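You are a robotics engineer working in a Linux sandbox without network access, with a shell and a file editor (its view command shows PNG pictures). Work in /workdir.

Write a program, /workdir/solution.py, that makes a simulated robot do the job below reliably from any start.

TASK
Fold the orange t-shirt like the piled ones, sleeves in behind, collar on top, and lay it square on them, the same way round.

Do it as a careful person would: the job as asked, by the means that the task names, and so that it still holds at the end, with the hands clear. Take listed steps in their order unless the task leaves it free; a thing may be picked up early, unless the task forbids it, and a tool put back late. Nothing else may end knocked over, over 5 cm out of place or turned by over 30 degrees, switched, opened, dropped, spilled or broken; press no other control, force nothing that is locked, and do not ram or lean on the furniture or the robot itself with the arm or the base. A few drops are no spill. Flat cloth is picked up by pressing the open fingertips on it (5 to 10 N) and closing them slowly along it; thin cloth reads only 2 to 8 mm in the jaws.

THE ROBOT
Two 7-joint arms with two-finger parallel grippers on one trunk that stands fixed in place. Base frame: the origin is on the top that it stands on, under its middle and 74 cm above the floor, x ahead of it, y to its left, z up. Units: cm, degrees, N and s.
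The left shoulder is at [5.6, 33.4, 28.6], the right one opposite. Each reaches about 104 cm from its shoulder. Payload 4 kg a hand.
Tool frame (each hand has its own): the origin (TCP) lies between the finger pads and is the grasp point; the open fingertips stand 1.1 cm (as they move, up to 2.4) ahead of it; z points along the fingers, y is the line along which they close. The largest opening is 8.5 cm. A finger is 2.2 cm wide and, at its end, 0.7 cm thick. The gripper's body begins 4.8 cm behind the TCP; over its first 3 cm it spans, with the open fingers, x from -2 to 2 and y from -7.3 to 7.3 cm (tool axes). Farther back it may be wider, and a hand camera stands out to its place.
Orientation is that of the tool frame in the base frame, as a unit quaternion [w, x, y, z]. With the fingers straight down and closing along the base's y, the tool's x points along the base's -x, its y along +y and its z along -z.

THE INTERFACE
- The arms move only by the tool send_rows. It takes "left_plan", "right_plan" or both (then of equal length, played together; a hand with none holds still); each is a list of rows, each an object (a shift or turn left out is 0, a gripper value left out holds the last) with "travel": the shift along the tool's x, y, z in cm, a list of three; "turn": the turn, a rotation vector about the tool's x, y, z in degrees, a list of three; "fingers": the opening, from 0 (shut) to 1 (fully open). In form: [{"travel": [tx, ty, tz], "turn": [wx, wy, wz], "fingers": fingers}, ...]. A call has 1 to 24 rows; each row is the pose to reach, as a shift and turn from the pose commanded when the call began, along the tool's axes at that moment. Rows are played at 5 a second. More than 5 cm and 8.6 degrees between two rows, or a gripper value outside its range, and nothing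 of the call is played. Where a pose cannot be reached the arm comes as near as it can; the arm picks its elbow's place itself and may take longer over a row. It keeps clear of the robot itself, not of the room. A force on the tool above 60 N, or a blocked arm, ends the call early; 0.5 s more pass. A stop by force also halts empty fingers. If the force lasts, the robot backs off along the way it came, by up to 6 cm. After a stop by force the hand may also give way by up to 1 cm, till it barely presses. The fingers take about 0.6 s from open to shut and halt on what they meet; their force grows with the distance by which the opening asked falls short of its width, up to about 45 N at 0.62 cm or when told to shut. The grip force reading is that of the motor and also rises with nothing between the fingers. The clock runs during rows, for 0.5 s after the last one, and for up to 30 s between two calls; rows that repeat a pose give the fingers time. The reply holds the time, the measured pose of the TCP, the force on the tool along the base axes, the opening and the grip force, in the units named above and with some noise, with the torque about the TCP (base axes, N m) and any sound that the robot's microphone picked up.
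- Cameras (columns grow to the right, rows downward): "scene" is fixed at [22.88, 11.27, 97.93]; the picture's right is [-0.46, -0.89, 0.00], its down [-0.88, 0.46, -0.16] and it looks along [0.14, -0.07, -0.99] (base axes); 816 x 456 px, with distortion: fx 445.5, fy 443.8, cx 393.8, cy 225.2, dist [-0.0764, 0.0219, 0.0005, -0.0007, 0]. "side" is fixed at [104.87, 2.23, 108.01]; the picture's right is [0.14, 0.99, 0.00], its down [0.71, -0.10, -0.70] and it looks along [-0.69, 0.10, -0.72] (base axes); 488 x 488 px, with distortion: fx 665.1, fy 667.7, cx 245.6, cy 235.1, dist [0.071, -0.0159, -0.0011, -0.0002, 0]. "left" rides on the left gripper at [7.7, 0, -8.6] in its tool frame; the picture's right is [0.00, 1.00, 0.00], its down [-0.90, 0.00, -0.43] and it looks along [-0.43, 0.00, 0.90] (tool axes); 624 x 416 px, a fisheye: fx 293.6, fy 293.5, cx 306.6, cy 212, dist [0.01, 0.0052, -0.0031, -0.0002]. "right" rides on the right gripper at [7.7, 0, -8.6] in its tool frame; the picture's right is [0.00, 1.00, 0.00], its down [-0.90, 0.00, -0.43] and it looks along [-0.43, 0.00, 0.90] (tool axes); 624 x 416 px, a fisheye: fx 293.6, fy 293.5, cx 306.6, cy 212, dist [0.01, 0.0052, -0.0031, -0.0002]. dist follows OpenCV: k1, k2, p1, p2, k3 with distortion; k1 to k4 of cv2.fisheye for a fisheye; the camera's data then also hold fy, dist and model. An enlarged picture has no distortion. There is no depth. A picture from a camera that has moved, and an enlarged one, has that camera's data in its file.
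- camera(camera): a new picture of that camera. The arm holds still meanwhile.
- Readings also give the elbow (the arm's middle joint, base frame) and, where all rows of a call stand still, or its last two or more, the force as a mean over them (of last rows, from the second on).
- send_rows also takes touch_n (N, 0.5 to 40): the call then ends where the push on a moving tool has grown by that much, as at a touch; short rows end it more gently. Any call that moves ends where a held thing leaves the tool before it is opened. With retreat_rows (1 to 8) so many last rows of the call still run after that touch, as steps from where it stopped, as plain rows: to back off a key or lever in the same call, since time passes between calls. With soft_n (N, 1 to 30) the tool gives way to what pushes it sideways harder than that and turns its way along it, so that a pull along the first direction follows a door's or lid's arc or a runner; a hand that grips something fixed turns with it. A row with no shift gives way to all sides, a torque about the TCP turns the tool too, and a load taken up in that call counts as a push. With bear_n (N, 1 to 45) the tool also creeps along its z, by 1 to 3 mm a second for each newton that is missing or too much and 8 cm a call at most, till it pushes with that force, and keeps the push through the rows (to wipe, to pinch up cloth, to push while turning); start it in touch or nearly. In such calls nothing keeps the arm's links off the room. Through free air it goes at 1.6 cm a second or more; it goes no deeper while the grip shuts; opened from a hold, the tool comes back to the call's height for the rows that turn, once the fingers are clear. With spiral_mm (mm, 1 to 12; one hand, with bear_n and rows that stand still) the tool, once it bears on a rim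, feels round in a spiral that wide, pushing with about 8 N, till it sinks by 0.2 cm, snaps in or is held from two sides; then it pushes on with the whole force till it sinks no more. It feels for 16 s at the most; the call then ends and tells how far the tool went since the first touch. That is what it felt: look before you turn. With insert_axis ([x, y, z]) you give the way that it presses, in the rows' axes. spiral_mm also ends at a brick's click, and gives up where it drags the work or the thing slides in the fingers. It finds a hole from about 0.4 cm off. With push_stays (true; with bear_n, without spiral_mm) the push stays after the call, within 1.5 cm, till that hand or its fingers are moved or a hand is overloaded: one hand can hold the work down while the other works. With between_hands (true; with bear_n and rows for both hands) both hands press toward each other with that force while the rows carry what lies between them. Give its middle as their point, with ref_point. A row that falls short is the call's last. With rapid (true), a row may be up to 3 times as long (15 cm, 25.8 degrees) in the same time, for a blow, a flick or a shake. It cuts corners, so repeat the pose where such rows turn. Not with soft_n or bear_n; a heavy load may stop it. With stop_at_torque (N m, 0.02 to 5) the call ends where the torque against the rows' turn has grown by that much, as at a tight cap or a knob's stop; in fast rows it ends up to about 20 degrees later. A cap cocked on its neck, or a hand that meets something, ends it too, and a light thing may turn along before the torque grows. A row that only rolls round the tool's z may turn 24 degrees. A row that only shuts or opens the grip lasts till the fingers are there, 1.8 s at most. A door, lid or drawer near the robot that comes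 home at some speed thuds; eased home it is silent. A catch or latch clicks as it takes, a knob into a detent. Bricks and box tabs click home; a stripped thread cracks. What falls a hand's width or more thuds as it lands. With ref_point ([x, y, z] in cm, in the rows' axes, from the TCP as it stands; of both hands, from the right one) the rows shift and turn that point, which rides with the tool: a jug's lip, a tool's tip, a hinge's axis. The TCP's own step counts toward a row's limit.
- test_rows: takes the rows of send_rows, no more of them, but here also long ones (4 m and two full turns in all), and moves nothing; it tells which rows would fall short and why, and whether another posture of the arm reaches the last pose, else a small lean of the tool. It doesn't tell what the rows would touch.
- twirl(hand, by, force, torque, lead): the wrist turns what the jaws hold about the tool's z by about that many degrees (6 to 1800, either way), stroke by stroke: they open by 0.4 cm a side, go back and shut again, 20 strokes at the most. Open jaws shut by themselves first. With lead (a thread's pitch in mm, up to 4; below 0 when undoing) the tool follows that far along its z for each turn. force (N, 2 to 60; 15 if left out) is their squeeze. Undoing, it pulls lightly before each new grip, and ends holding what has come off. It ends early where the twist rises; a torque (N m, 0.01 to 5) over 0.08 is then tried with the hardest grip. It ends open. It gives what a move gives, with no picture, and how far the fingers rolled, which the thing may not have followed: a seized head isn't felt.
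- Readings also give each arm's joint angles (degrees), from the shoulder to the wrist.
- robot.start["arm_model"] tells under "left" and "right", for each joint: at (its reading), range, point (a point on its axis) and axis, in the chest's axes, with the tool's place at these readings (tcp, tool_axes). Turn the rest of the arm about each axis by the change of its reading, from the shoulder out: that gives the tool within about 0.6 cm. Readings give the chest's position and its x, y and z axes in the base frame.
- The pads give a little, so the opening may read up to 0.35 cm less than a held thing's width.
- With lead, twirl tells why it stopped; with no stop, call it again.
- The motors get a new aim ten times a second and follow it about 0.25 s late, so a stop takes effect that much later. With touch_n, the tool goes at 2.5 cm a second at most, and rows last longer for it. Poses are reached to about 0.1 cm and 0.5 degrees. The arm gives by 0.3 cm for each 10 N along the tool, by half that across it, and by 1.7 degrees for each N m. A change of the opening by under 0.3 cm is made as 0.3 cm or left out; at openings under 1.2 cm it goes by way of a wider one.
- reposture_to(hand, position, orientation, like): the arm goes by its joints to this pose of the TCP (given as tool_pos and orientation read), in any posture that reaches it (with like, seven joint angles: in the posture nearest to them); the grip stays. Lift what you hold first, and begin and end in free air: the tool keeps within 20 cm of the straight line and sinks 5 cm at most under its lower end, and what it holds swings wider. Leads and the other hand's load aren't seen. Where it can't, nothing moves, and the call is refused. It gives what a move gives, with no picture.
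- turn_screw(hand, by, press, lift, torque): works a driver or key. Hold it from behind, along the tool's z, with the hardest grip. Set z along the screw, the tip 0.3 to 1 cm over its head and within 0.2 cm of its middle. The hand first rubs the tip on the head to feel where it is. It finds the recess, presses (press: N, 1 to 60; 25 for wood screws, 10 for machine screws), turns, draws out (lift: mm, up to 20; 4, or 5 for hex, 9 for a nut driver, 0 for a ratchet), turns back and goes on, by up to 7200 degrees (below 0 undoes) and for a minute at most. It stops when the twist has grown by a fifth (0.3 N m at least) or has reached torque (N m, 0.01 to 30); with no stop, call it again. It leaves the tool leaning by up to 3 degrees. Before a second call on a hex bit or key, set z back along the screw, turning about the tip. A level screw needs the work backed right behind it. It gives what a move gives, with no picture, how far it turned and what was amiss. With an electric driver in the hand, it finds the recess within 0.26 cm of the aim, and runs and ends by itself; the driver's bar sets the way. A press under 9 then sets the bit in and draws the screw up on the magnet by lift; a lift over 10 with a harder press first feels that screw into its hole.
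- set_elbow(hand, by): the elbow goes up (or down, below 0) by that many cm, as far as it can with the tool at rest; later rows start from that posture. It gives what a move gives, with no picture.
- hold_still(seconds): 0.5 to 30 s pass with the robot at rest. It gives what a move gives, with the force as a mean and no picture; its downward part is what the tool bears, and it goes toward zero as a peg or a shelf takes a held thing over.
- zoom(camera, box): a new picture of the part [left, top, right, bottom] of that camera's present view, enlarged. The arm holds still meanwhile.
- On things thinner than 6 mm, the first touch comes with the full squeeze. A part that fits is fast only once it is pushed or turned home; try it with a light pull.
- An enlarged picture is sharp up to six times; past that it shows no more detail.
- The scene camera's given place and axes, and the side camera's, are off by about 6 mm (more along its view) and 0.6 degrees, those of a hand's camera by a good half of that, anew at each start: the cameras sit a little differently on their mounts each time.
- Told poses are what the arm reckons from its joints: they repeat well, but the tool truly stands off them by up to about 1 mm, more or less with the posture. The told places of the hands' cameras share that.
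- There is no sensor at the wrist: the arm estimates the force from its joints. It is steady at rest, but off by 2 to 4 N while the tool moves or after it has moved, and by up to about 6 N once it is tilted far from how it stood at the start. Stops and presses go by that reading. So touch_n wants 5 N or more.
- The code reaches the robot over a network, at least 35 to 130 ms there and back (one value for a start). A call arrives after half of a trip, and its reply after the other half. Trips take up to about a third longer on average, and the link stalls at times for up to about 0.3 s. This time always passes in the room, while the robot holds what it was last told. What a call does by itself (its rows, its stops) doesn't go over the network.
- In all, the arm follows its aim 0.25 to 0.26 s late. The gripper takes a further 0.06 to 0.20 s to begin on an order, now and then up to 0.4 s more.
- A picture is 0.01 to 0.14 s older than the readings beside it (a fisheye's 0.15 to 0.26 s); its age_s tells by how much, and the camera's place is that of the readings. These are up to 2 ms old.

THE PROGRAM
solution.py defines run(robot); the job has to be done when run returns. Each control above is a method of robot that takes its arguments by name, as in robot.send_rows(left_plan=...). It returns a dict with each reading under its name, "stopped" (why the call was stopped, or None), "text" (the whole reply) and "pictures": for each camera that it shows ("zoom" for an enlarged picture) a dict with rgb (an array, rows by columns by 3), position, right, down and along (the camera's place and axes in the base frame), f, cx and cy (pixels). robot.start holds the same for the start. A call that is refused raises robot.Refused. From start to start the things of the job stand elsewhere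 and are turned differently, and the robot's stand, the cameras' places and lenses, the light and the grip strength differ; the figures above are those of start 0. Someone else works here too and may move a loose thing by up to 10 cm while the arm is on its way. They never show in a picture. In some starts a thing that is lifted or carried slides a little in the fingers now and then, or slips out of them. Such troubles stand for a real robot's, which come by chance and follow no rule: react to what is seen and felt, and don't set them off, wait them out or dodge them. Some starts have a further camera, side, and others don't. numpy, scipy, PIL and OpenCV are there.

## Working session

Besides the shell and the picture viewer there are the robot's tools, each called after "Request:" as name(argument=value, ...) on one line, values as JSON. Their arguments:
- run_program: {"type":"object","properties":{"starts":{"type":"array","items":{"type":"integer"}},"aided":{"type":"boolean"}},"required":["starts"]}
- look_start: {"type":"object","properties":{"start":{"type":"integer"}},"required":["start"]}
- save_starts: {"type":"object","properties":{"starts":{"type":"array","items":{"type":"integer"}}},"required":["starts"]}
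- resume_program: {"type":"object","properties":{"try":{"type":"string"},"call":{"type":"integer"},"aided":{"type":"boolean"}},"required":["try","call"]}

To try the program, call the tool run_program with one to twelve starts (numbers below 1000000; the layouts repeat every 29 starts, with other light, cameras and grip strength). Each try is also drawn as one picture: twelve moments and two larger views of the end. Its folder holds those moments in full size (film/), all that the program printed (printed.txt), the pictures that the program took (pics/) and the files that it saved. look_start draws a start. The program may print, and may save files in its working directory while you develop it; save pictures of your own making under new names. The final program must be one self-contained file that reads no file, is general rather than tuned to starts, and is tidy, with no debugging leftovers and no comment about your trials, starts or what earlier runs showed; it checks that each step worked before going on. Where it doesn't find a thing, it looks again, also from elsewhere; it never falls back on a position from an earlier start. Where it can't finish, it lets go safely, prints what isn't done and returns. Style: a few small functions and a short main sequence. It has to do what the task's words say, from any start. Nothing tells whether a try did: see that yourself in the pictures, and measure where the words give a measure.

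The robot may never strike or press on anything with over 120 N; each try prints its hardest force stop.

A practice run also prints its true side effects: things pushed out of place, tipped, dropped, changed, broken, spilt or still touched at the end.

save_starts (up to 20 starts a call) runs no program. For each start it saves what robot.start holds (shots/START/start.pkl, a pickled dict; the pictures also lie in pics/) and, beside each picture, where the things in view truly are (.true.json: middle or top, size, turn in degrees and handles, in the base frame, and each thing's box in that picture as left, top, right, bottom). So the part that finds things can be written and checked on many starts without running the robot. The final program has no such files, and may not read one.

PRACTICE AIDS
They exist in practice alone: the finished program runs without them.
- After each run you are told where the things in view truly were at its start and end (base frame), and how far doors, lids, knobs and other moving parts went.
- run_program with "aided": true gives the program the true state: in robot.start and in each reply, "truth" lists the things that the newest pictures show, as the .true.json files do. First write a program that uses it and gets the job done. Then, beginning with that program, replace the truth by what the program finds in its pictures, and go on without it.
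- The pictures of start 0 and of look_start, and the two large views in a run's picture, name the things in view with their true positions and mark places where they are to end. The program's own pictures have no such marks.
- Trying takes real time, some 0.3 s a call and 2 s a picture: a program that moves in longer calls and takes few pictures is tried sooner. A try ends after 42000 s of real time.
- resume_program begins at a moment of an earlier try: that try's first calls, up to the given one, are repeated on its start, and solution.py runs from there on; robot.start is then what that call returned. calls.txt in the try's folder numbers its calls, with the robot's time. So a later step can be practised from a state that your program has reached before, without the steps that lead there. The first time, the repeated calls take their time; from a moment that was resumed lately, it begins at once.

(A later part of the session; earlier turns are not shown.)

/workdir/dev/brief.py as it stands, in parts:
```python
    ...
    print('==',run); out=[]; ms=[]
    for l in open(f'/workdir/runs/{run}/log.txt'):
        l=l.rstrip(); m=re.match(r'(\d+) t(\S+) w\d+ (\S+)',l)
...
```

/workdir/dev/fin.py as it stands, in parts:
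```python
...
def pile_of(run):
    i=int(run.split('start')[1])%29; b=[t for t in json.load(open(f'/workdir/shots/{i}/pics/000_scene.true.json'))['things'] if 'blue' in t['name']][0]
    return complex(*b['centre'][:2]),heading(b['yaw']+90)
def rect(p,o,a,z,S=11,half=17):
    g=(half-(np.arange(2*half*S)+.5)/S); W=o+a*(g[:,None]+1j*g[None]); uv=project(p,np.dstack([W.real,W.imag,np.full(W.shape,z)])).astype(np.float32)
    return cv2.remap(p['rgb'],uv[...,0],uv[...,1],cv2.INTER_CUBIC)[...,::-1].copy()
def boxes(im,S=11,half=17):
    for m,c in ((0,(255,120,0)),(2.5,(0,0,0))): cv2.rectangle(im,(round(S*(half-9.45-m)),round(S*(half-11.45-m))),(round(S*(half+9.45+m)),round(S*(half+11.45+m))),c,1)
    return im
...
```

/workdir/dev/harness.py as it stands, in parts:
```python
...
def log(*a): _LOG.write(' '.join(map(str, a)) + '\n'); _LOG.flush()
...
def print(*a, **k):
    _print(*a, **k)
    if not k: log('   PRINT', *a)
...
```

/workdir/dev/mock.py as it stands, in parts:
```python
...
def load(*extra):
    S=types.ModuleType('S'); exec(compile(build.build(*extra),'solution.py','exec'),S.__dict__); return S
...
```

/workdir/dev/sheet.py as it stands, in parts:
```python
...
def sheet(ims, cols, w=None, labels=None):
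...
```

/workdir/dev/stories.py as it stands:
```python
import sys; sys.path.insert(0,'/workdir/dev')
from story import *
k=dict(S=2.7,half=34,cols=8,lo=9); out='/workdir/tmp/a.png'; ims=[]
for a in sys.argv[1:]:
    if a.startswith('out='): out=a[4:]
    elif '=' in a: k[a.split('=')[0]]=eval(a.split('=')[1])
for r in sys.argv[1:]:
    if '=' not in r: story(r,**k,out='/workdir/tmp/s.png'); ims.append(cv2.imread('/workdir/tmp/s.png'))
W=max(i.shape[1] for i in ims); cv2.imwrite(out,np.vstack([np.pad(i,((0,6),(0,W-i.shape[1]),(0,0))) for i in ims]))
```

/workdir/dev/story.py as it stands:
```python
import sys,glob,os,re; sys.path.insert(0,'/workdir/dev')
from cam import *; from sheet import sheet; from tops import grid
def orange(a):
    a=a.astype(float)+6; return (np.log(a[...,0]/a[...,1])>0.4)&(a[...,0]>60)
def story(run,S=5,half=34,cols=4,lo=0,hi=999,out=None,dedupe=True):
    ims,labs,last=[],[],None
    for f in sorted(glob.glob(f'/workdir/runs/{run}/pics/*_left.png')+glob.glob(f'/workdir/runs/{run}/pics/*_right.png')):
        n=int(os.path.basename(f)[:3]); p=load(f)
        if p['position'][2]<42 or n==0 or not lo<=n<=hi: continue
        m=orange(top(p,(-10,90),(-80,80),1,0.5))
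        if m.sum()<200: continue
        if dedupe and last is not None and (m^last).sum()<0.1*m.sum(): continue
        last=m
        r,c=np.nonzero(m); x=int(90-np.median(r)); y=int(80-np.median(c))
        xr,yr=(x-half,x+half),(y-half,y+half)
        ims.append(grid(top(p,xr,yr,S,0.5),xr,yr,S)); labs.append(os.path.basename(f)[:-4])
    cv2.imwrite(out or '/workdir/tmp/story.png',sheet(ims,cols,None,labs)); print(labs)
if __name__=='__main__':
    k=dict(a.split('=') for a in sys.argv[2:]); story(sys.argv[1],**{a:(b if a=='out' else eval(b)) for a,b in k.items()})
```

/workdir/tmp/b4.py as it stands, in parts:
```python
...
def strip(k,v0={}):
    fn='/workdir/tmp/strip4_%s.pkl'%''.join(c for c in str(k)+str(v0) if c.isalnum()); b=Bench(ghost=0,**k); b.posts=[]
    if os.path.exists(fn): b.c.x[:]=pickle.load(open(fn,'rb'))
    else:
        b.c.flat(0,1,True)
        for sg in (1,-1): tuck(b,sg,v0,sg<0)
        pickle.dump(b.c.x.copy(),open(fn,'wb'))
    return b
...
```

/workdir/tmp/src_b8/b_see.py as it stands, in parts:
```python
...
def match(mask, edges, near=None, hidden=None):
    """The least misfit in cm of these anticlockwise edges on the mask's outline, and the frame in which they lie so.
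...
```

Request:
run_program(starts=[437,439,440,445,455,462], aided=true)

```text
start 437: the program ran to its end; ended at 492 s after 267 calls; force stops 0; side effects: none; picture: runs/021_start437/film.png
truly, at the start (base frame, cm): orange t-shirt middle [31.6, -11.7, 2.6], its own corners (two of the hem, then the upper outer ends) [[29.8, -11.4, 0.1], [34.1, -16.5, 0.1], [36.8, -19.7, 0.5], [23.9, -5.6, 0.1]], the middle of its top edge [33.6, -23.1, 0.1], 24% lying open; folded blue t-shirt middle [25.3, 12.2, 3.1], turned 104.0 degrees; folded green t-shirt middle [25.1, 12.4, 1.0], turned 101.0 degrees
truly, at the end (base frame, cm): orange t-shirt middle [27.4, 11.7, 5.8], its own corners (two of the hem, then the upper outer ends) [[20.1, 7.4, 5.0], [22.2, 11.8, 5.4], [22.0, 8.1, 6.3], [24.3, 11.9, 5.4]], the middle of its top edge [16.1, 7.8, 4.3], 29% lying open
Folding again: the pile shows beside it
The shirt lies folded on the pile.

start 439: the program ran to its end; ended at 471 s after 260 calls; force stops 0; side effects: none; picture: runs/021_start439/film.png
truly, at the start (base frame, cm): orange t-shirt middle [36.8, -22.8, 2.6], its own corners (two of the hem, then the upper outer ends) [[35.1, -22.0, 0.1], [38.0, -28.0, 0.1], [39.8, -31.8, 0.5], [30.9, -14.9, 0.1]], the middle of its top edge [35.8, -34.3, 0.1], 24% lying open; folded blue t-shirt middle [29.4, 9.0, 3.1], turned 77.0 degrees; folded green t-shirt middle [29.8, 10.0, 1.0], turned 74.0 degrees
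truly, at the end (base frame, cm): orange t-shirt middle [31.7, 9.5, 6.4], its own corners (two of the hem, then the upper outer ends) [[26.7, 5.9, 4.8], [30.9, 13.9, 4.4], [27.8, 8.0, 7.2], [26.3, 13.9, 4.3]], the middle of its top edge [19.9, 14.0, 4.3], 27% lying open
Folding again: its front is not in the middle on top
The shirt lies folded on the pile.

start 440: the program ran to its end; ended at 474 s after 262 calls; force stops 0; side effects: none; picture: runs/021_start440/film.png
truly, at the start (base frame, cm): orange t-shirt middle [31.9, -14.4, 2.6], its own corners (two of the hem, then the upper outer ends) [[30.0, -14.4, 0.1], [35.1, -18.7, 0.1], [38.3, -21.4, 0.5], [23.3, -9.6, 0.1]], the middle of its top edge [35.7, -25.3, 0.1], 24% lying open
truly, at the end (base frame, cm): orange t-shirt middle [37.2, 26.1, 5.9], its own corners (two of the hem, then the upper outer ends) [[31.6, 19.6, 5.9], [28.3, 31.8, 4.9], [30.6, 24.7, 5.2], [33.0, 26.8, 5.0]], the middle of its top edge [26.4, 23.8, 4.3], 29% lying open
Folding again: something sticks out
The shirt lies folded on the pile.

start 445: the program ran to its end; ended at 481 s after 264 calls; force stops 0; side effects: none; picture: runs/021_start445/film.png
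truly, at the start (base frame, cm): orange t-shirt middle [24.8, 2.9, 2.6], its own corners (two of the hem, then the upper outer ends) [[24.0, 4.6, 0.1], [22.4, -1.9, 0.1], [21.5, -6.0, 0.5], [25.1, 12.8, 0.1]], the middle of its top edge [16.9, -5.4, 0.1], 24% lying open; folded blue t-shirt middle [45.0, 41.2, 3.1], turned 32.0 degrees; folded green t-shirt middle [46.0, 41.7, 1.0], turned 29.0 degrees
truly, at the end (base frame, cm): orange t-shirt middle [46.3, 38.9, 5.8], its own corners (two of the hem, then the upper outer ends) [[37.5, 39.8, 6.1], [46.4, 45.3, 4.3], [41.0, 40.9, 6.6], [42.0, 41.4, 5.1]], the middle of its top edge [40.8, 49.9, 4.3], 30% lying open
Folding again: its size is not that of the others
The shirt lies folded on the pile.

start 455: the program ran to its end; ended at 533 s after 301 calls; force stops 0; side effects: none; picture: runs/021_start455/film.png
truly, at the start (base frame, cm): orange t-shirt middle [33.8, -22.9, 2.6], its own corners (two of the hem, then the upper outer ends) [[32.0, -22.3, 0.1], [35.5, -27.9, 0.1], [37.7, -31.5, 0.5], [27.0, -15.7, 0.1]], the middle of its top edge [34.0, -34.4, 0.1], 24% lying open
truly, at the end (base frame, cm): orange t-shirt middle [32.9, 23.1, 6.1], its own corners (two of the hem, then the upper outer ends) [[24.9, 17.9, 5.3], [28.7, 28.4, 4.5], [25.5, 23.5, 5.1], [27.9, 22.2, 6.2]], the middle of its top edge [20.0, 22.8, 4.3], 30% lying open
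Folding again: its front is not in the middle on top
wall

start 462: the program ran to its end; ended at 540 s after 282 calls; force stops 0; side effects: lemon tee is still touched; picture: runs/021_start462/film.png
truly, at the start (base frame, cm): orange t-shirt middle [27.0, -9.3, 2.6], its own corners (two of the hem, then the upper outer ends) [[25.6, -8.0, 0.1], [26.5, -14.6, 0.1], [27.1, -18.8, 0.5], [23.8, 0.0, 0.1]], the middle of its top edge [22.5, -19.9, 0.1], 24% lying open; folded blue t-shirt middle [22.6, 12.7, 3.1], turned 111.0 degrees
truly, at the end (base frame, cm): orange t-shirt middle [37.0, -16.5, 1.2], its own corners (two of the hem, then the upper outer ends) [[28.9, -43.4, 1.4], [26.8, -18.5, 0.5], [46.8, -11.6, 0.1], [30.2, -15.6, 0.2]], the middle of its top edge [39.7, 0.0, 2.2], 36% lying open
Folding again: its size is not that of the others
wall
```

```bash
cd /workdir && python3 dev/brief.py 021_start437 021_start439 021_start440 021_start445 021_start455 021_start462 2>&1 | cut -c1-330
```

```text
== 021_start437

11 t36 [1.75 1.73 0.87 1.26 1.15 1.97] draw_out r(22,-5,2)2.96 
13 t39 [] draw_out r(22,-5,0)0.4 ->r(35,-48) 
27 t64 [] open_out l(27,-10,2)3.0 r(34,-48,2)3.0 
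30 t69 [] open_out l(27,-10,0)0.04 r(34,-48,0)0.64 
32 t72 [] open_out l(28,-12,2)4.48 
34 t75 [] open_out l(28,-12,0)0.32 taut45 ->l(15,-8) r(7,-51) 
50 t110 [1.38 1.26 0.67 0.74 0.85 1.49] spread l(16,-7,2)2.96 r(38,-21,2)3.0 
53 t115 [] spread l(15,-8,1)0.48 r(38,-22,0)0.4 ->l(24,-45) r(51,-40) 
    64 pinch/hover_over/travel !! None ['left hand out of reach, approached as far as the arm can: row 19 (row 19: the arm would meet the other arm; short by 0.5 cm and 1.0 degrees)']
 
67 t143 [1.45 0.71 0.76 0.61 0.66 0.76 RFT] spread l(11,-22,2)3.04 r(23,-46,2)2.96 
70 t148 [] spread l(12,-22,0)0.28 r(24,-45,0)0.36 ->l(25,-45) r(51,-40) 
85 t181 [0.41 0.41 0.21 0.71 RFT] spread l(48,-38,3)3.04 r(25,-42,3)3.0 
88 t186 [] spread l(48,-37,1)0.2 r(24,-41,1)0.36 ->l(25,-0) r(50,-4) 
104 t217 [0.26 0.25 0.17 0.67 RTT 0.60] tuck l(45,-7,2)2.96 r(39,-44,2)3.0 
107 t223 [] tuck l(45,-8,0)0.32 r(39,-44,0)0.36 ->l(47,-8) r(41,-44) 
121 t246 [0.73] tuck l(28,-5,2)3.0 r(24,-41,3)3.0 
124 t251 [] tuck l(29,-5,0)0.4 r(24,-41,1)0.4 ->l(27,-4) r(23,-41) <box (33.6,-25.1) -98.9 43.2 x 19.6> 
139 t274 [0.77] pile_up l(29,-23,2)6.0 r(40,-25,2)6.04 
142 t280 [] pile_up l(29,-23,1)0.76 r(40,-25,1)0.72 ->l(34,19) r(36,8) <flaws {edges: 0.69, size: 0.38, sticks: 0.44, is: 0.56, front: 0.73, pile: 0.9}> <Folding again: the pile shows beside it> <box (26.7,10.6) -166.0 22.6 x 19.5> 
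160 t309 [] spread l(17,14,6)2.96 r(19,3,7)3.0 
163 t314 [] spread l(18,14,5)0.0 r(20,3,5)0.28 
165 t316 [] spread l(19,13,6)4.56 
167 t319 [] spread l(19,14,5)0.24 ->l(24,-45) r(36,-47) 
180 t345 [1.68 1.18 0.35 1.37] spread l(18,-37,2)2.96 r(42,-40,2)3.0 
183 t350 [] spread l(17,-36,1)0.28 r(42,-39,0)0.24 ->l(18,-40) r(43,-45) 
196 t375 [0.25 0.24 0.87 1.15 1.15 1.11] spread l(24,-5,2)3.04 r(49,-7,2)3.04 
199 t380 [] spread l(24,-6,0)0.36 r(49,-8,0)0.44 ->l(25,-0) r(50,-4) 
214 t406 [0.51 0.50 0.16 0.79 RTT 0.71] tuck l(46,-8,2)3.04 r(39,-44,2)3.04 
217 t411 [] tuck l(46,-8,0)0.36 r(39,-44,0)0.4 ->l(48,-8) r(41,-44) 
231 t432 [0.72] tuck l(30,-4,2)3.04 r(24,-41,3)3.04 
234 t438 [] tuck l(30,-4,0)0.4 r(24,-41,1)0.36 ->l(29,-4) r(23,-40) <box (34.6,-24.9) -100.4 43.4 x 19.7> 
249 t459 [0.78] pile_up l(29,-23,2)6.04 r(41,-25,2)6.0 
252 t465 [] pile_up l(29,-23,1)0.68 r(41,-25,1)0.76 ->l(33,20) r(36,8) <flaws {edges: 0.53, size: 0.42, sticks: 0.35, is: 0.48, front: 0.52, pile: 0.34}> <The shirt lies folded on the pile.>
== 021_start439

11 t35 [1.75 1.71 1.10 1.29 1.18 1.97] draw_out r(29,-14,2)3.04 
13 t38 [] draw_out r(29,-14,0)0.43 ->r(27,-53) 
27 t64 [] open_out l(28,-14,2)2.94 r(27,-52,2)3.01 
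30 t69 [] open_out l(28,-14,0)0.19 r(27,-52,0)0.4 taut43 ->l(16,-10) r(9,-51) 
47 t100 [0.38 0.37 0.57 1.20 1.21 1.34] spread l(46,-29,2)2.94 r(36,-54,2)3.04 
50 t106 [] spread l(45,-28,1)0.31 r(36,-54,0)0.25 ->l(51,-5) r(24,-0) 
64 t135 [0.43 0.43 0.40 0.80 0.91 0.62 RFT] spread l(48,-9,2)2.94 r(24,-6,2)2.94 
67 t140 [] spread l(49,-10,0)0.31 r(24,-6,0)0.31 ->l(25,-0) r(50,-5) 
82 t172 [0.53 0.54 0.23 0.84 RFF] spread l(23,-3,2)3.04 r(49,-10,2)3.01 
85 t177 [] spread l(23,-5,0)0.28 r(49,-11,0)0.65 ->l(24,-0) r(50,-5) 
101 t206 [0.34 0.34 0.23 0.90 0.85 0.56 RTT 0.60] tuck l(46,-7,2)2.94 r(42,-41,2)3.04 
104 t210 [] tuck l(45,-7,0)0.25 r(42,-41,0)0.37 ->l(47,-7) r(44,-41) 
117 t230 [0.72] tuck l(28,-5,2)2.94 r(29,-41,2)3.01 
120 t236 [] tuck l(28,-5,0)0.43 r(29,-41,0)0.37 ->l(27,-5) r(28,-41) <box (36.5,-23.9) -89.9 42.4 x 19.0> 
135 t258 [0.53] pile_up l(31,-22,2)6.01 r(41,-22,2)6.01 
138 t264 [] pile_up l(31,-23,0)0.68 r(41,-22,1)1.05 ->l(40,13) r(38,3) <flaws {edges: 0.54, size: 0.47, sticks: 0.27, is: 0.43, front: 0.65, pile: 0.1}> <Folding again: its front is not in the middle on top> <box (30.1,9.5) 163.9 23.3 x 18.0> 
155 t291 [] spread l(24,17,6)2.94 r(20,6,7)3.01 
158 t296 [] spread l(25,17,5)0.43 r(21,6,5)0.28 ->l(24,-45) r(36,-47) 
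172 t324 [1.18 1.18 0.24 1.40] spread l(43,-38,3)3.01 r(21,-46,2)3.04 
175 t329 [] spread l(42,-38,1)0.19 r(21,-45,1)0.31 ->l(42,-44) r(20,-40) 
189 t358 [0.64 0.65 0.46 0.77 1.09 1.14] spread l(27,-5,2)2.94 r(49,-9,2)3.04 
192 t364 [] spread l(27,-6,0)0.37 r(49,-11,0)0.4 ->l(26,-1) r(49,-4) 
207 t390 [0.46 0.46 0.26 0.55 RTT 0.59] tuck l(48,-9,2)3.01 r(38,-42,2)2.94 
210 t395 [] tuck l(48,-9,0)0.25 r(38,-42,0)0.37 ->l(50,-9) r(40,-43) 
224 t417 [0.69] tuck l(32,-4,2)3.01 r(25,-40,3)2.94 
227 t422 [] tuck l(32,-5,0)0.25 r(25,-40,1)0.37 ->l(31,-4) r(24,-40) <box (34.3,-24.5) -106.9 42.6 x 17.9> 
243 t446 [0.69] pile_up l(31,-22,2)6.04 r(40,-25,2)6.01 
246 t451 [] pile_up l(31,-22,0)0.56 r(40,-24,1)0.47 ->l(40,13) r(38,3) <flaws {edges: 0.34, size: 0.31, sticks: 0.45, is: 0.52, front: 0.38, pile: 0.15}> <The shirt lies folded on the pile.>
== 021_start440

11 t36 [1.77 1.74 0.92 1.28 1.20 1.97] draw_out r(21,-10,2)2.94 
13 t39 [] draw_out r(21,-10,1)0.37 ->r(42,-35) 
27 t65 [] open_out l(26,1,2)3.01 r(42,-34,2)3.04 
30 t70 [] open_out l(26,1,0)0.4 r(42,-34,0)0.43 taut43 ->l(17,-8) r(9,-50) 
46 t99 [0.44 0.44 0.64 1.22 0.72 1.18] spread l(43,-23,2)2.94 r(35,-48,2)3.04 
49 t105 [] spread l(42,-23,0)0.4 r(34,-48,0)0.4 ->l(19,16) r(46,16) 
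66 t135 [0.48 0.48 0.28 0.45 RTT 0.44] tuck l(40,12,2)3.04 r(39,-23,2)2.94 
69 t140 [] tuck l(40,12,0)0.31 r(39,-23,0)0.4 ->l(42,12) r(41,-23) 
82 t161 [0.54] tuck l(23,13,2)3.01 r(23,-23,2)2.94 
85 t167 [] tuck l(23,13,0)0.4 r(23,-23,1)0.4 ->l(22,13) r(22,-23) <box (30.5,-5.6) -89.5 42.8 x 19.6> 
100 t189 [0.61] pile_up l(25,-4,2)6.04 r(37,-4,2)6.04 
103 t194 [] pile_up l(25,-4,0)0.81 r(37,-4,1)0.71 ->l(43,34) r(45,22) <flaws {edges: 0.56, size: 0.37, sticks: 0.66, is: 0.61, front: 0.11, pile: 0.05}> <Folding again: something sticks out> <box (36.3,26.7) -175.4 22.5 x 19.4> 
121 t226 [] spread l(26,32,7)3.01 r(28,20,6)3.01 
124 t231 [] spread l(27,32,5)0.0 r(28,20,5)0.4 
126 t233 [] spread l(28,31,7)4.5 
128 t237 [] spread l(29,31,5)0.68 ->l(9,3) r(9,-8) 
141 t262 [1.24 1.21 0.67 1.09 0.87 1.41] draw_out r(10,2,2)3.01 
143 t265 [] draw_out r(10,2,1)0.4 ->r(35,-40) 
157 t291 [] open_out l(26,-1,2)3.04 r(34,-41,2)3.04 
160 t296 [] open_out l(26,-2,0)0.53 r(34,-41,0)0.19 taut45 ->l(17,-6) r(9,-50) 
175 t325 [2.11 1.26 0.53 0.88 1.28 1.69] spread l(19,-4,2)3.01 r(30,-28,2)2.94 
178 t331 [] spread l(18,-5,0)0.43 r(29,-29,1)0.19 ->l(19,16) r(46,16) 
192 t358 [1.47 1.00 0.80 0.56 0.56 1.50] spread l(49,2,2)3.01 r(43,-22,2)3.01 
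195 t363 [] spread l(48,2,0)0.37 r(42,-22,0)0.4 ->l(45,-25) r(20,-25) 
210 t391 [0.31 0.30 0.21 0.40 RTT 0.38] tuck l(45,11,2)3.04 r(41,-23,2)3.04 
213 t396 [] tuck l(45,11,0)0.4 r(41,-23,0)0.4 ->l(47,11) r(43,-23) 
226 t414 [0.50] tuck l(28,13,2)3.01 r(25,-24,2)3.04 
229 t419 [] tuck l(28,13,0)0.28 r(26,-23,1)0.37 ->l(27,13) r(24,-23) <box (34.3,-6.6) -95.1 42.2 x 19.2> 
245 t444 [0.40] pile_up l(28,-4,2)6.01 r(40,-6,2)6.04 
248 t450 [] pile_up l(28,-5,0)0.78 r(40,-6,1)0.78 ->l(44,34) r(45,22) <flaws {edges: 0.56, size: 0.46, sticks: 0.63, is: 0.61, front: 0.34, pile: 0.0}> <The shirt lies folded on the pile.>
== 021_start445

11 t36 [1.75 1.74 0.86 1.27 1.18 1.97] draw_out l(24,14,2)2.99 
13 t39 [] draw_out l(24,14,1)0.39 ->l(18,-10) 
28 t70 [] open_out l(42,18,2)3.04 r(16,-10,2)2.99 
31 t76 [] open_out l(42,18,1)0.36 r(16,-10,0)0.52 taut46 ->l(28,34) r(13,-8) 
46 t101 [0.60 0.58 0.50 1.16 1.19 1.34] spread l(52,12,2)3.04 r(38,-11,2)3.04 
49 t106 [] spread l(51,13,0)0.44 r(37,-10,0)0.39 ->l(38,-18) r(12,-13) 
65 t137 [0.58 0.58 0.39 0.89 0.73 0.76 RTT 0.73] tuck l(21,23,2)2.96 r(16,-11,2)2.96 
68 t143 [] tuck l(21,22,1)0.29 r(16,-11,1)0.36 ->l(19,23) r(14,-11) 
81 t162 [0.86] tuck l(36,22,2)2.99 r(33,-14,2)2.99 
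84 t167 [] tuck l(36,22,0)0.31 r(33,-14,0)0.31 ->l(37,22) r(34,-14) <box (25.4,5.3) 85.0 42.4 x 20.8> 
99 t188 [0.62] pile_up l(32,3,2)6.08 r(20,4,2)6.03 
102 t194 [] pile_up l(32,3,0)0.6 r(20,4,1)0.52 ->l(55,36) r(45,30) <flaws {edges: 0.67, size: 0.7, sticks: 0.58, is: 0.63, front: 0.58, pile: 0.15}> <Folding again: its size is not that of the others> <box (44.9,39.7) 123.9 24.3 x 20.3> 
119 t224 [] spread l(44,51,6)2.99 r(34,44,7)2.99 
122 t230 [] spread l(45,50,5)0.0 r(36,43,5)0.36 
124 t232 [] spread l(44,49,6)4.47 
126 t235 [] spread l(45,48,5)0.29 ->l(12,13) r(15,1) 
139 t261 [1.45 1.40 0.49 1.17 1.24 1.42] draw_out l(54,17,2)3.04 
141 t264 [] draw_out l(54,17,0)0.31 ->l(18,-10) 
155 t288 [] open_out l(41,21,2)2.99 r(18,-9,2)3.04 
158 t293 [] open_out l(41,21,1)0.23 r(18,-9,0)0.29 taut45 ->l(28,34) r(13,-7) 
176 t325 [1.40 1.14 0.63 1.16 1.06 1.40] spread l(50,20,2)2.96 r(25,27,2)3.04 
179 t331 [] spread l(50,19,0)0.36 r(24,26,1)0.31 ->l(38,-17) r(12,-13) 
193 t357 [0.89 0.33 0.58 1.15 1.22 1.04] spread l(15,22,3)3.04 r(42,16,2)3.04 
196 t362 [] spread l(16,21,1)0.36 r(42,14,1)0.44 ->l(38,-17) r(12,-13) 
213 t399 [0.49 0.49 0.47 0.87 0.85 0.83 RTT 0.81] tuck l(22,25,2)3.04 r(16,-11,2)2.96 
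216 t404 [] tuck l(22,25,1)0.31 r(16,-10,0)0.31 ->l(20,25) r(14,-10) 
229 t422 [0.85] tuck l(39,23,2)3.04 r(31,-14,2)3.04 
232 t427 [] tuck l(39,22,0)0.36 r(32,-14,0)0.29 ->l(40,22) r(32,-14) <box (26.5,6.9) 80.4 43.1 x 19.9> 
248 t453 [0.71] pile_up l(32,5,2)6.01 r(20,7,2)6.03 
251 t459 [] pile_up l(33,4,0)0.73 r(20,7,1)0.75 ->l(56,36) r(45,30) <flaws {edges: 0.59, size: 0.47, sticks: 0.32, is: 0.43, front: 0.92, pile: 0.17}> <The shirt lies folded on the pile.>
== 021_start455

11 t34 [1.74 1.73 0.91 1.27 1.16 1.97] draw_out r(25,-15,2)3.05 
13 t38 [] draw_out r(25,-15,1)0.41 ->r(45,-35) 
27 t62 [] open_out l(20,-4,2)3.0 r(45,-36,2)3.05 
30 t67 [] open_out l(21,-5,1)0.41 r(45,-36,0)0.43 taut44 ->l(17,-6) r(9,-49) 
46 t97 [0.69 0.67 0.46 1.21 1.25 1.34] spread l(42,-22,2)3.0 r(39,-48,2)2.97 
49 t102 [] spread l(41,-22,0)0.35 r(38,-48,0)0.27 ->l(25,12) r(51,8) 
65 t130 [0.64 0.63 0.23 0.93 RTT 0.90] tuck l(45,5,2)2.97 r(38,-31,2)3.05 
68 t134 [] tuck l(45,5,0)0.27 r(38,-31,0)0.41 ->l(47,4) r(40,-32) 
81 t154 [0.70] tuck l(28,8,2)3.0 r(23,-29,3)3.0 
84 t159 [] tuck l(29,7,0)0.35 r(23,-29,1)0.27 ->l(28,8) r(22,-29) <box (34.0,-13.1) -97.7 43.0 x 19.7> 
99 t181 [0.70] pile_up l(28,-11,2)5.99 r(40,-13,3)6.05 
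102 t186 [] pile_up l(29,-11,1)0.84 r(41,-13,1)0.57 ->l(41,29) r(40,17) <flaws {edges: 0.55, size: 0.87, sticks: 0.8, is: 0.7, front: 0.96, pile: 0.22}> <Folding again: its front is not in the middle on top> <box (31.8,23.6) 171.1 23.3 x 21.0> 
121 t221 [] spread l(23,31,7)3.05 r(23,20,6)3.0 
124 t227 [] spread l(24,31,5)0.03 r(23,19,4)0.19 
126 t229 [] spread l(24,30,7)4.51 
128 t233 [] spread l(26,30,5)0.0 
130 t236 [] spread l(25,29,7)5.99 
132 t240 [] spread l(27,29,5)0.59 ->l(30,8) r(19,4) 
145 t263 [1.55 1.27 0.60 0.92 1.07 1.36] draw_out r(47,-26,2)2.97 
147 t266 [] draw_out r(47,-26,0)0.32 ->r(45,-35) 
160 t289 [] open_out l(29,2,2)2.97 r(44,-34,2)3.0 
163 t294 [] open_out l(29,2,0)0.41 r(44,-34,0)0.59 taut44 ->l(17,-7) r(9,-50) 
179 t326 [2.03 1.32 0.57 1.31 1.31 1.72] spread l(32,-40,2)3.0 r(9,-50,2)3.0 
182 t332 [] spread l(31,-40,1)0.19 r(9,-50,1)0.49 ->l(25,12) r(50,8) 
195 t358 [1.03 1.02 0.38 1.08 1.16 1.24] draw_out r(27,8,2)3.05 
197 t362 [] draw_out r(27,8,0)0.35 ->r(45,-35) 
211 t386 [] open_out l(29,3,2)3.0 r(45,-36,2)3.0 
214 t391 [] open_out l(29,3,0)0.41 r(45,-36,0)0.41 taut49 ->l(17,-3) r(9,-51) 
231 t422 [1.43 1.26 0.51 0.78 0.48 1.47] spread l(26,-5,2)3.05 r(38,-27,2)3.05 
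234 t427 [] spread l(25,-6,0)0.35 r(36,-28,0)0.27 ->l(22,-30) r(47,-30) 
250 t458 [0.42 0.41 0.45 0.96 0.91 0.69 RTT 0.63] tuck l(44,9,2)3.0 r(44,-26,2)2.97 
253 t463 [] tuck l(44,9,0)0.24 r(44,-26,0)0.35 ->l(46,9) r(46,-26) 
267 t483 [0.72] tuck l(28,8,2)2.97 r(29,-29,2)3.0 
270 t489 [] tuck l(28,8,0)0.24 r(29,-28,1)0.32 ->l(27,8) r(28,-28) <box (36.5,-10.4) -89.5 43.1 x 18.3> 
285 t509 [0.74] pile_up l(32,-9,2)6.05 r(42,-9,2)6.05 
288 t515 [] pile_up l(32,-9,0)0.49 r(42,-9,1)0.43 ->l(41,28) r(40,18) <wall>
== 021_start462

11 t36 [1.75 1.73 1.17 1.26 1.17 1.96] draw_out r(24,-20,2)2.99 
13 t39 [] draw_out r(24,-20,1)0.29 ->r(35,-48) 
26 t63 [] open_out l(32,-11,2)2.96 r(36,-45,2)2.99 
29 t69 [] open_out l(32,-11,0)0.35 r(36,-45,1)0.32 taut41 ->l(13,-13) r(7,-52) 
45 t98 [2.18 1.38 0.58 1.11 0.99 1.75] spread l(27,-37,2)2.99 r(9,-54,2)2.99 
48 t104 [] spread l(26,-36,0)0.2 r(10,-53,1)0.32 ->l(36,7) r(15,-1) 
61 t130 [1.47 0.80 0.54 0.87 0.82 1.47] draw_out r(37,2,3)3.07 
63 t133 [] draw_out r(37,2,1)0.35 ->r(35,-48) 
77 t159 [] open_out l(35,-3,2)2.99 r(36,-45,2)2.96 
80 t164 [] open_out l(35,-3,0)0.23 r(35,-45,0)0.35 taut51 ->l(14,-7) r(6,-57) 
98 t197 [1.45 1.39 0.55 0.51 0.54 1.52] spread l(36,-35,2)2.96 r(17,-53,2)2.99 
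101 t204 [] spread l(34,-35,0)0.29 r(16,-52,1)0.32 ->l(18,-40) r(43,-45) 
118 t239 [0.42 0.41 0.20 0.72 RTT 0.67] tuck l(44,-6,2)2.99 r(38,-43,2)2.96 
121 t244 [] tuck l(44,-7,0)0.35 r(38,-43,0)0.29 ->l(46,-7) r(40,-43) 
135 t267 [0.73] tuck l(28,-4,2)2.96 r(23,-40,3)2.99 
138 t272 [] tuck l(28,-4,0)0.29 r(23,-40,1)0.32 ->l(27,-3) r(22,-40) <box (33.4,-24.2) -98.4 43.5 x 19.2> 
154 t298 [0.84] pile_up l(28,-22,2)6.03 r(39,-24,3)6.03 
157 t304 [] pile_up l(28,-22,0)0.67 r(40,-24,1)0.67 ->l(28,23) r(33,12) <flaws {edges: 0.57, size: 0.64, sticks: 0.35, is: 0.45, front: 0.1, pile: 0.32}> <Folding again: its size is not that of the others> <box (22.7,14.0) -155.8 23.9 x 20.1> 
174 t332 [] spread l(13,15,7)2.99 r(17,5,7)2.99 
177 t336 [] spread l(13,16,5)0.29 r(18,5,5)0.23 ->l(24,-45) r(36,-47) 
191 t368 [1.61 1.28 0.27 1.41] spread l(19,-36,2)2.99 r(44,-35,2)3.04 
194 t374 [] spread l(19,-35,1)0.32 r(44,-34,0)0.35 ->l(18,-40) r(43,-44) 
207 t396 [0.41 0.40 0.84 1.15 1.07 1.42] spread l(29,-4,2)3.04 r(50,-26,2)2.99 
210 t402 [] spread l(28,-6,0)0.29 r(49,-26,0)0.17 ->l(23,0) r(52,-5) 
223 t428 [0.89 0.75 0.62 0.97 0.65 1.54] spread l(50,-9,2)2.99 r(34,-38,2)2.96 
226 t433 [] spread l(49,-8,0)0.35 r(33,-37,0)0.32 ->l(54,-29) r(24,-40) 
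240 t462 [1.61 0.99 0.51 1.17 1.15 1.63] draw_out l(16,-30,3)2.99 
242 t466 [] draw_out l(16,-30,1)0.32 ->l(30,-42) 
256 t492 [] open_out l(34,0,2)2.96 r(30,-42,2)2.99 
259 t498 [] open_out l(34,-0,1)0.41 r(30,-42,0)0.41 taut47 ->l(15,-7) r(6,-52) 
273 t523 [2.29 1.42 0.54 1.03 1.01 1.78] draw_out l(17,-3,2)2.99 
275 t527 [] draw_out l(17,-3,0)0.41 <wall>
```

```bash
cd /workdir && cat dev/fin.py && python3 dev/stories.py 021_start437 021_start439 021_start440 021_start445 021_start455 021_start462 cols=13
```

```text
import sys,glob,os,re,json; sys.path.insert(0,'/workdir/dev')
from cam import *; from sheet import sheet
heading=lambda d:np.exp(1j*np.radians(d))
def pile_of(run):
    i=int(run.split('start')[1])%29; b=[t for t in json.load(open(f'/workdir/shots/{i}/pics/000_scene.true.json'))['things'] if 'blue' in t['name']][0]
    return complex(*b['centre'][:2]),heading(b['yaw']+90)
def rect(p,o,a,z,S=11,half=17):
    g=(half-(np.arange(2*half*S)+.5)/S); W=o+a*(g[:,None]+1j*g[None]); uv=project(p,np.dstack([W.real,W.imag,np.full(W.shape,z)])).astype(np.float32)
    return cv2.remap(p['rgb'],uv[...,0],uv[...,1],cv2.INTER_CUBIC)[...,::-1].copy()
def boxes(im,S=11,half=17):
    for m,c in ((0,(255,120,0)),(2.5,(0,0,0))): cv2.rectangle(im,(round(S*(half-9.45-m)),round(S*(half-11.45-m))),(round(S*(half+9.45+m)),round(S*(half+11.45+m))),c,1)
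    return im
def crop(p,c,r=20,N=374):
    u=project(p,np.array([c]))[0]; d=np.linalg.norm(np.array(c)-p['position']); k=r/d*p['f']; M=np.float32([[N/2/k,0,N/2-u[0]*N/2/k],[0,N/2/k,N/2-u[1]*N/2/k]]); return cv2.warpAffine(p['rgb'],M,(N,N),flags=cv2.INTER_CUBIC)[...,::-1].copy()
if __name__=='__main__':
    ims=[];labs=[]
    for run in sys.argv[1:]:
        o,a=pile_of(run); F=[f for f in sorted(glob.glob(f'/workdir/runs/{run}/pics/*.png'))]; last=lambda pat,k=1:load([f for f in F if re.search(pat,f)][-k])
        ims+=[boxes(rect(last('left|right'),o,a,5.5)),crop(last('side',3),[o.real+10*a.real,o.imag+10*a.imag,16],24),crop(last('side',2),[o.real,o.imag,6]),crop(last('side'),[o.real,o.imag,6])]; labs+=[run,'','','']
    cv2.imwrite('/workdir/tmp/a.png',sheet(ims,4,None,labs))
['011_right', '029_right', '058_right', '078_right', '098_right', '118_right', '137_right', '155_right', '157_left', '179_left', '200_right', '217_right', '234_right', '253_right', '271_right', '273_left', '296_left']
['011_right', '029_right', '054_right', '075_right', '097_right', '115_right', '135_right', '152_right', '154_left', '176_left', '194_right', '212_right', '229_right', '248_right', '266_right', '269_left', '291_left']
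['011_right', '029_right', '053_right', '075_right', '095_right', '113_right', '116_left', '138_left', '161_right', '177_right', '196_right', '214_right', '231_right', '250_right', '267_right', '269_left', '291_left']
['011_left', '030_left', '052_left', '072_left', '093_left', '111_left', '114_left', '135_left', '158_left', '174_left', '196_left', '213_left', '233_left', '252_left', '268_left', '271_left', '292_left']
['011_right', '030_right', '053_right', '074_right', '095_right', '112_right', '115_left', '138_left', '166_right', '181_right', '200_right', '219_right', '235_right', '256_right', '274_right', '293_right', '310_right']
['011_right', '029_right', '053_right', '073_right', '090_right', '111_right', '134_right', '153_right', '171_right', '174_left', '195_left', '213_right', '230_right', '247_right', '265_right', '282_right', '300_right']
```

View /workdir/tmp/a.png

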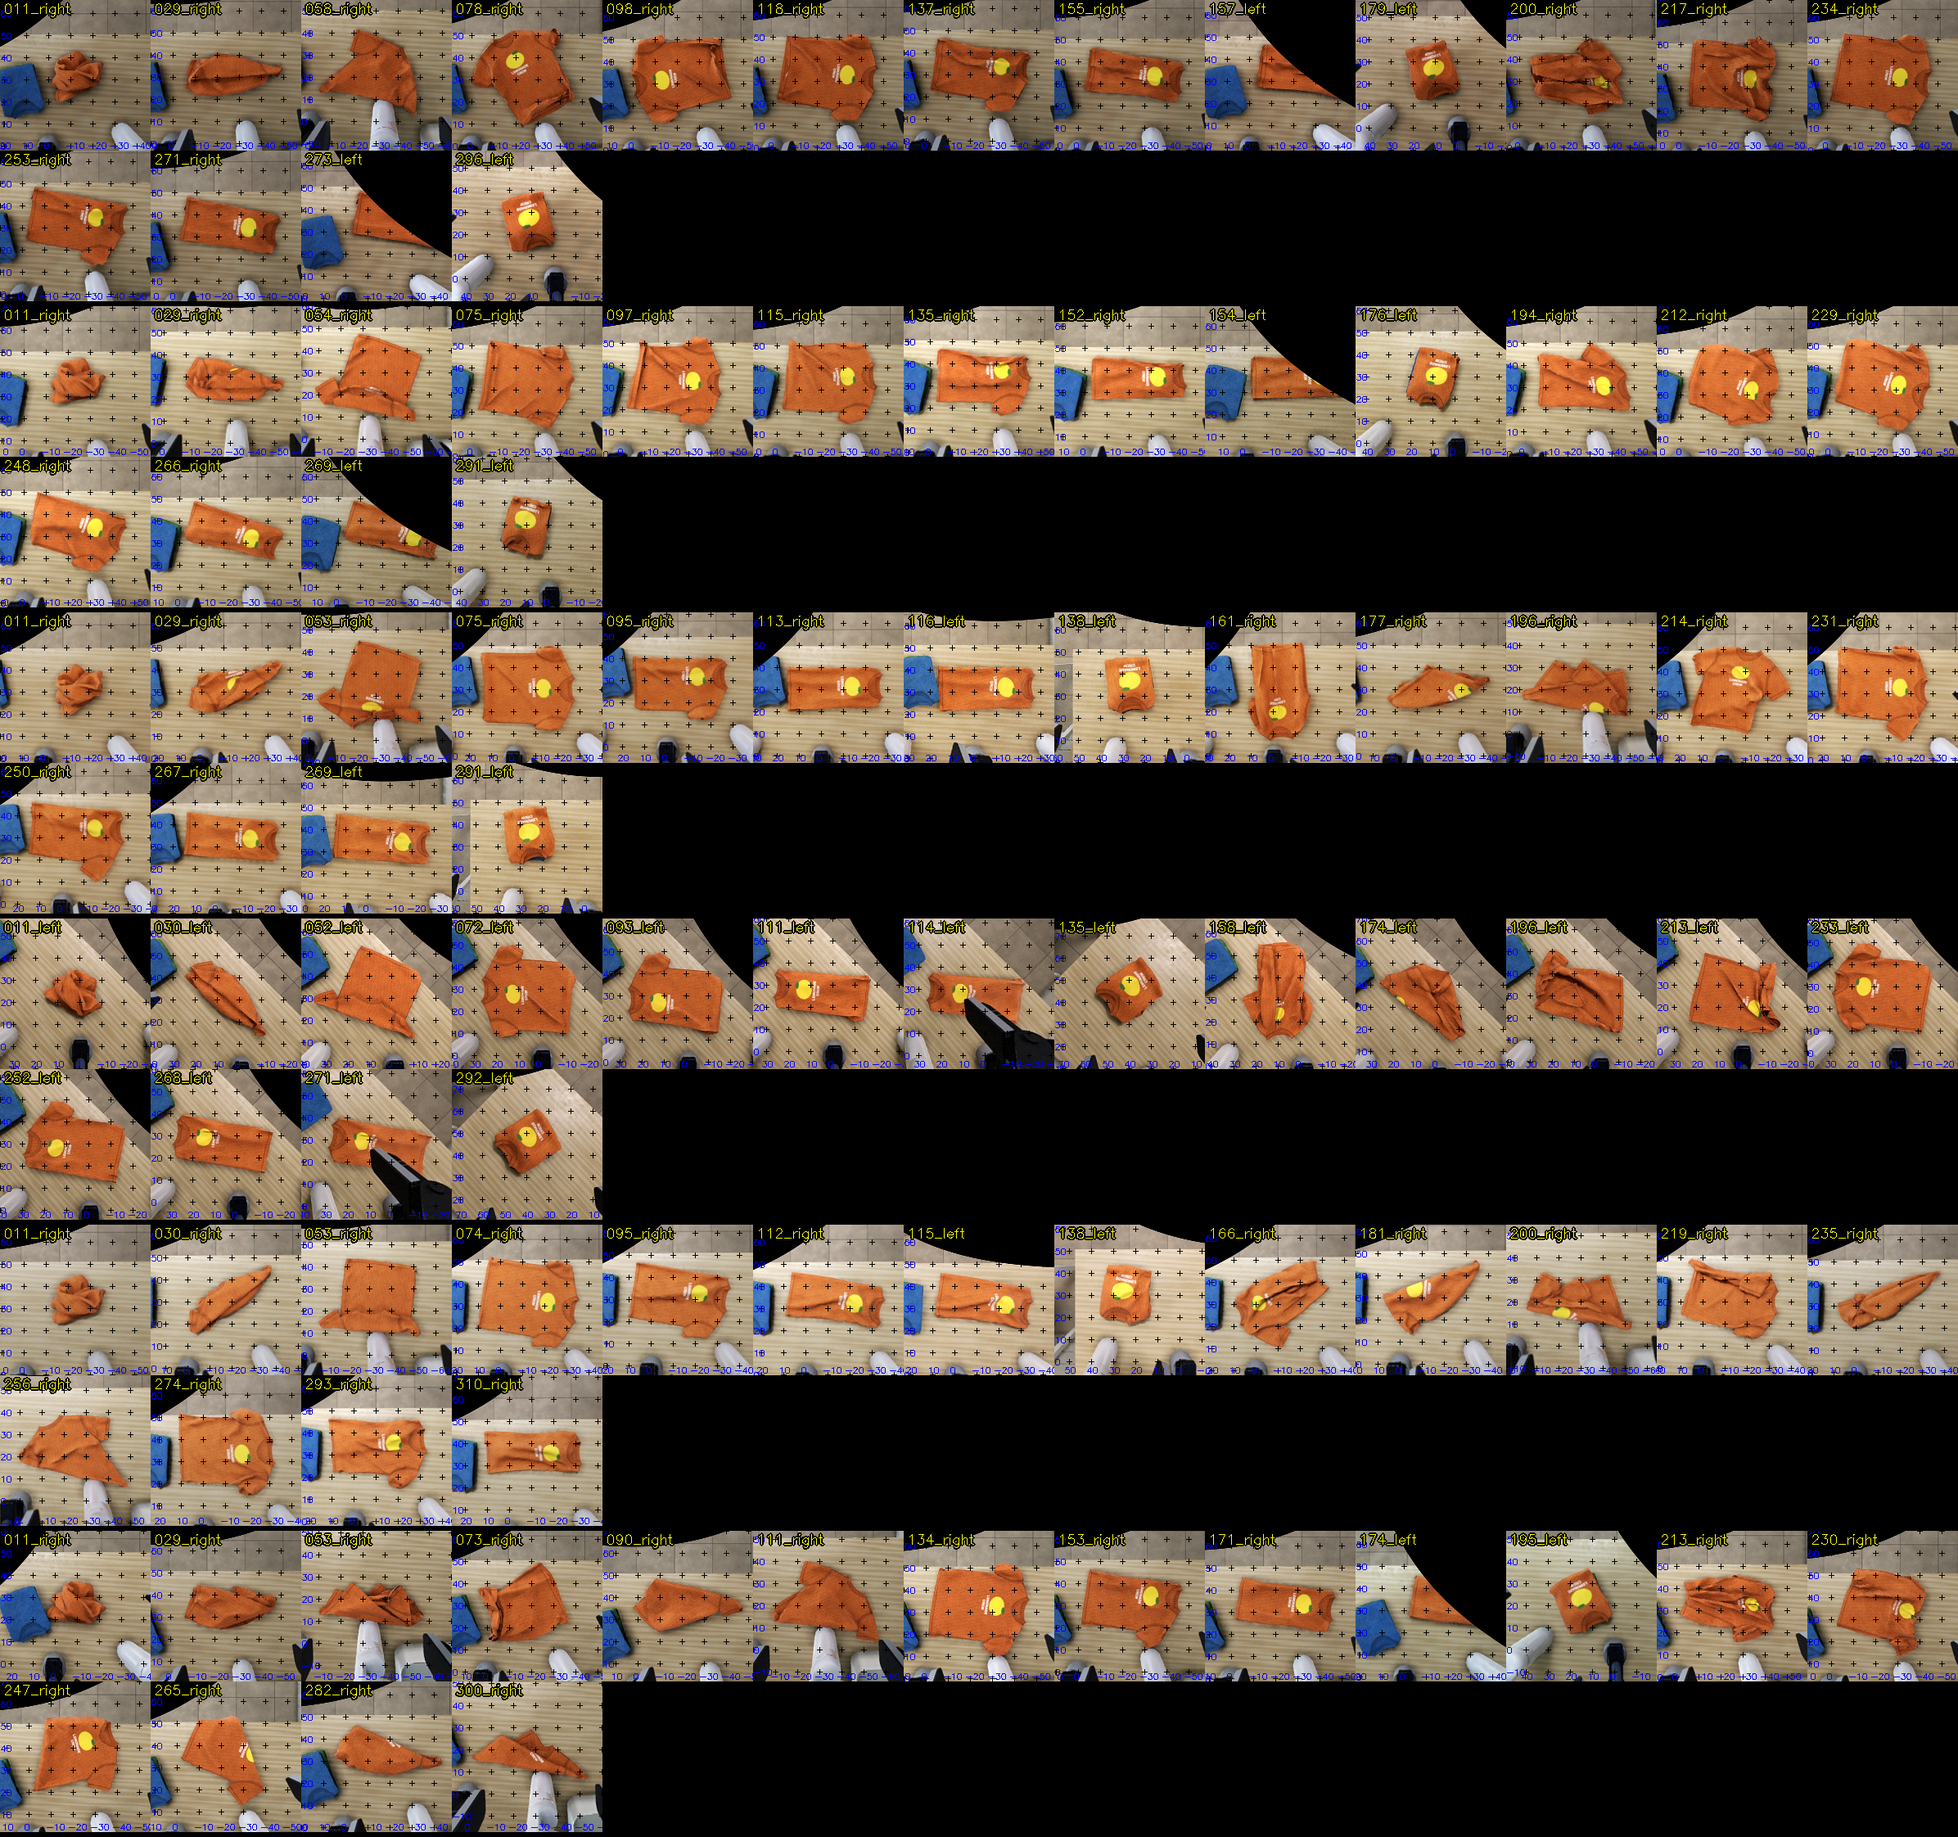

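```bash
cd /workdir && cat > tmp/f1.py <<'EOF'
"""Every piled result: top view with the pile's box, and the truth in the pile's frame."""
import sys,glob,os,re,ast; sys.path.insert(0,'/workdir/dev')
from fin import *
ims=[];labs=[]
for run in sys.argv[2:]:
    o,a=pile_of(run); L=open(f'/workdir/runs/{run}/log.txt').read().split('\n'); F=[f for f in sorted(glob.glob(f'/workdir/runs/{run}/pics/*.png')) if not os.path.basename(f).startswith('000') and re.search('left|right',os.path.basename(f))]; k=0
    for l in L:
        m=re.match(r'\d+ t\S+ w\d+ (\S+) (left|right)( TRUTH own (\S+) neck (\S+) open \S+ top (\S+)|$)',l)
        if m: last=F[k] if k<len(F) else None,m; k+=1
        if l.startswith('   flaws'):
            f,m=last; im=boxes(rect(load(f),o,a,5.5)); own=np.array([complex(*p[:2]) for p in ast.literal_eval(m[4])]+[complex(*ast.literal_eval(m[5])[:2])]); q=(own-o)/a
            for z,t in zip(q,'HHSSN'): cv2.putText(im,t,(round(11*(17-z.imag))-4,round(11*(17-z.real))+4),0,.4,(255,0,0),1)
            ims.append(im); labs.append(run.replace('start','')+' '+os.path.basename(f)[:3]); print(labs[-1],'neck',np.round(q[-1],1),'top',m[6],l.strip().replace("'",''))
cv2.imwrite('/workdir/tmp/a.png',sheet(ims,int(sys.argv[1]),None,labs))
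EOF
python3 tmp/f1.py 4 $(ls runs | grep ^021)
```

```text
021_437 179 neck (9.6+2.6j) top 8.2 flaws {edges: 0.69, size: 0.38, sticks: 0.44, is: 0.56, front: 0.73, pile: 0.9}
021_437 296 neck (10+2j) top 8.2 flaws {edges: 0.53, size: 0.42, sticks: 0.35, is: 0.48, front: 0.52, pile: 0.34}
021_439 176 neck (9.7+0.7j) top 9.0 flaws {edges: 0.54, size: 0.47, sticks: 0.27, is: 0.43, front: 0.65, pile: 0.1}
021_439 291 neck (10.4-2.7j) top 9.5 flaws {edges: 0.34, size: 0.31, sticks: 0.45, is: 0.52, front: 0.38, pile: 0.15}
021_440 138 neck (8.9-0.3j) top 7.8 flaws {edges: 0.56, size: 0.37, sticks: 0.66, is: 0.61, front: 0.11, pile: 0.05}
021_440 291 neck (8.1+1.5j) top 8.2 flaws {edges: 0.56, size: 0.46, sticks: 0.63, is: 0.61, front: 0.34, pile: 0.0}
021_445 135 neck (10.2-1.1j) top 8.3 flaws {edges: 0.67, size: 0.7, sticks: 0.58, is: 0.63, front: 0.58, pile: 0.15}
021_445 292 neck (9.6-1j) top 8.5 flaws {edges: 0.59, size: 0.47, sticks: 0.32, is: 0.43, front: 0.92, pile: 0.17}
021_455 138 neck (9.9-4.6j) top 8.5 flaws {edges: 0.55, size: 0.87, sticks: 0.8, is: 0.7, front: 0.96, pile: 0.22}
021_462 195 neck (10.3+0.6j) top 7.7 flaws {edges: 0.57, size: 0.64, sticks: 0.35, is: 0.45, front: 0.1, pile: 0.32}
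```

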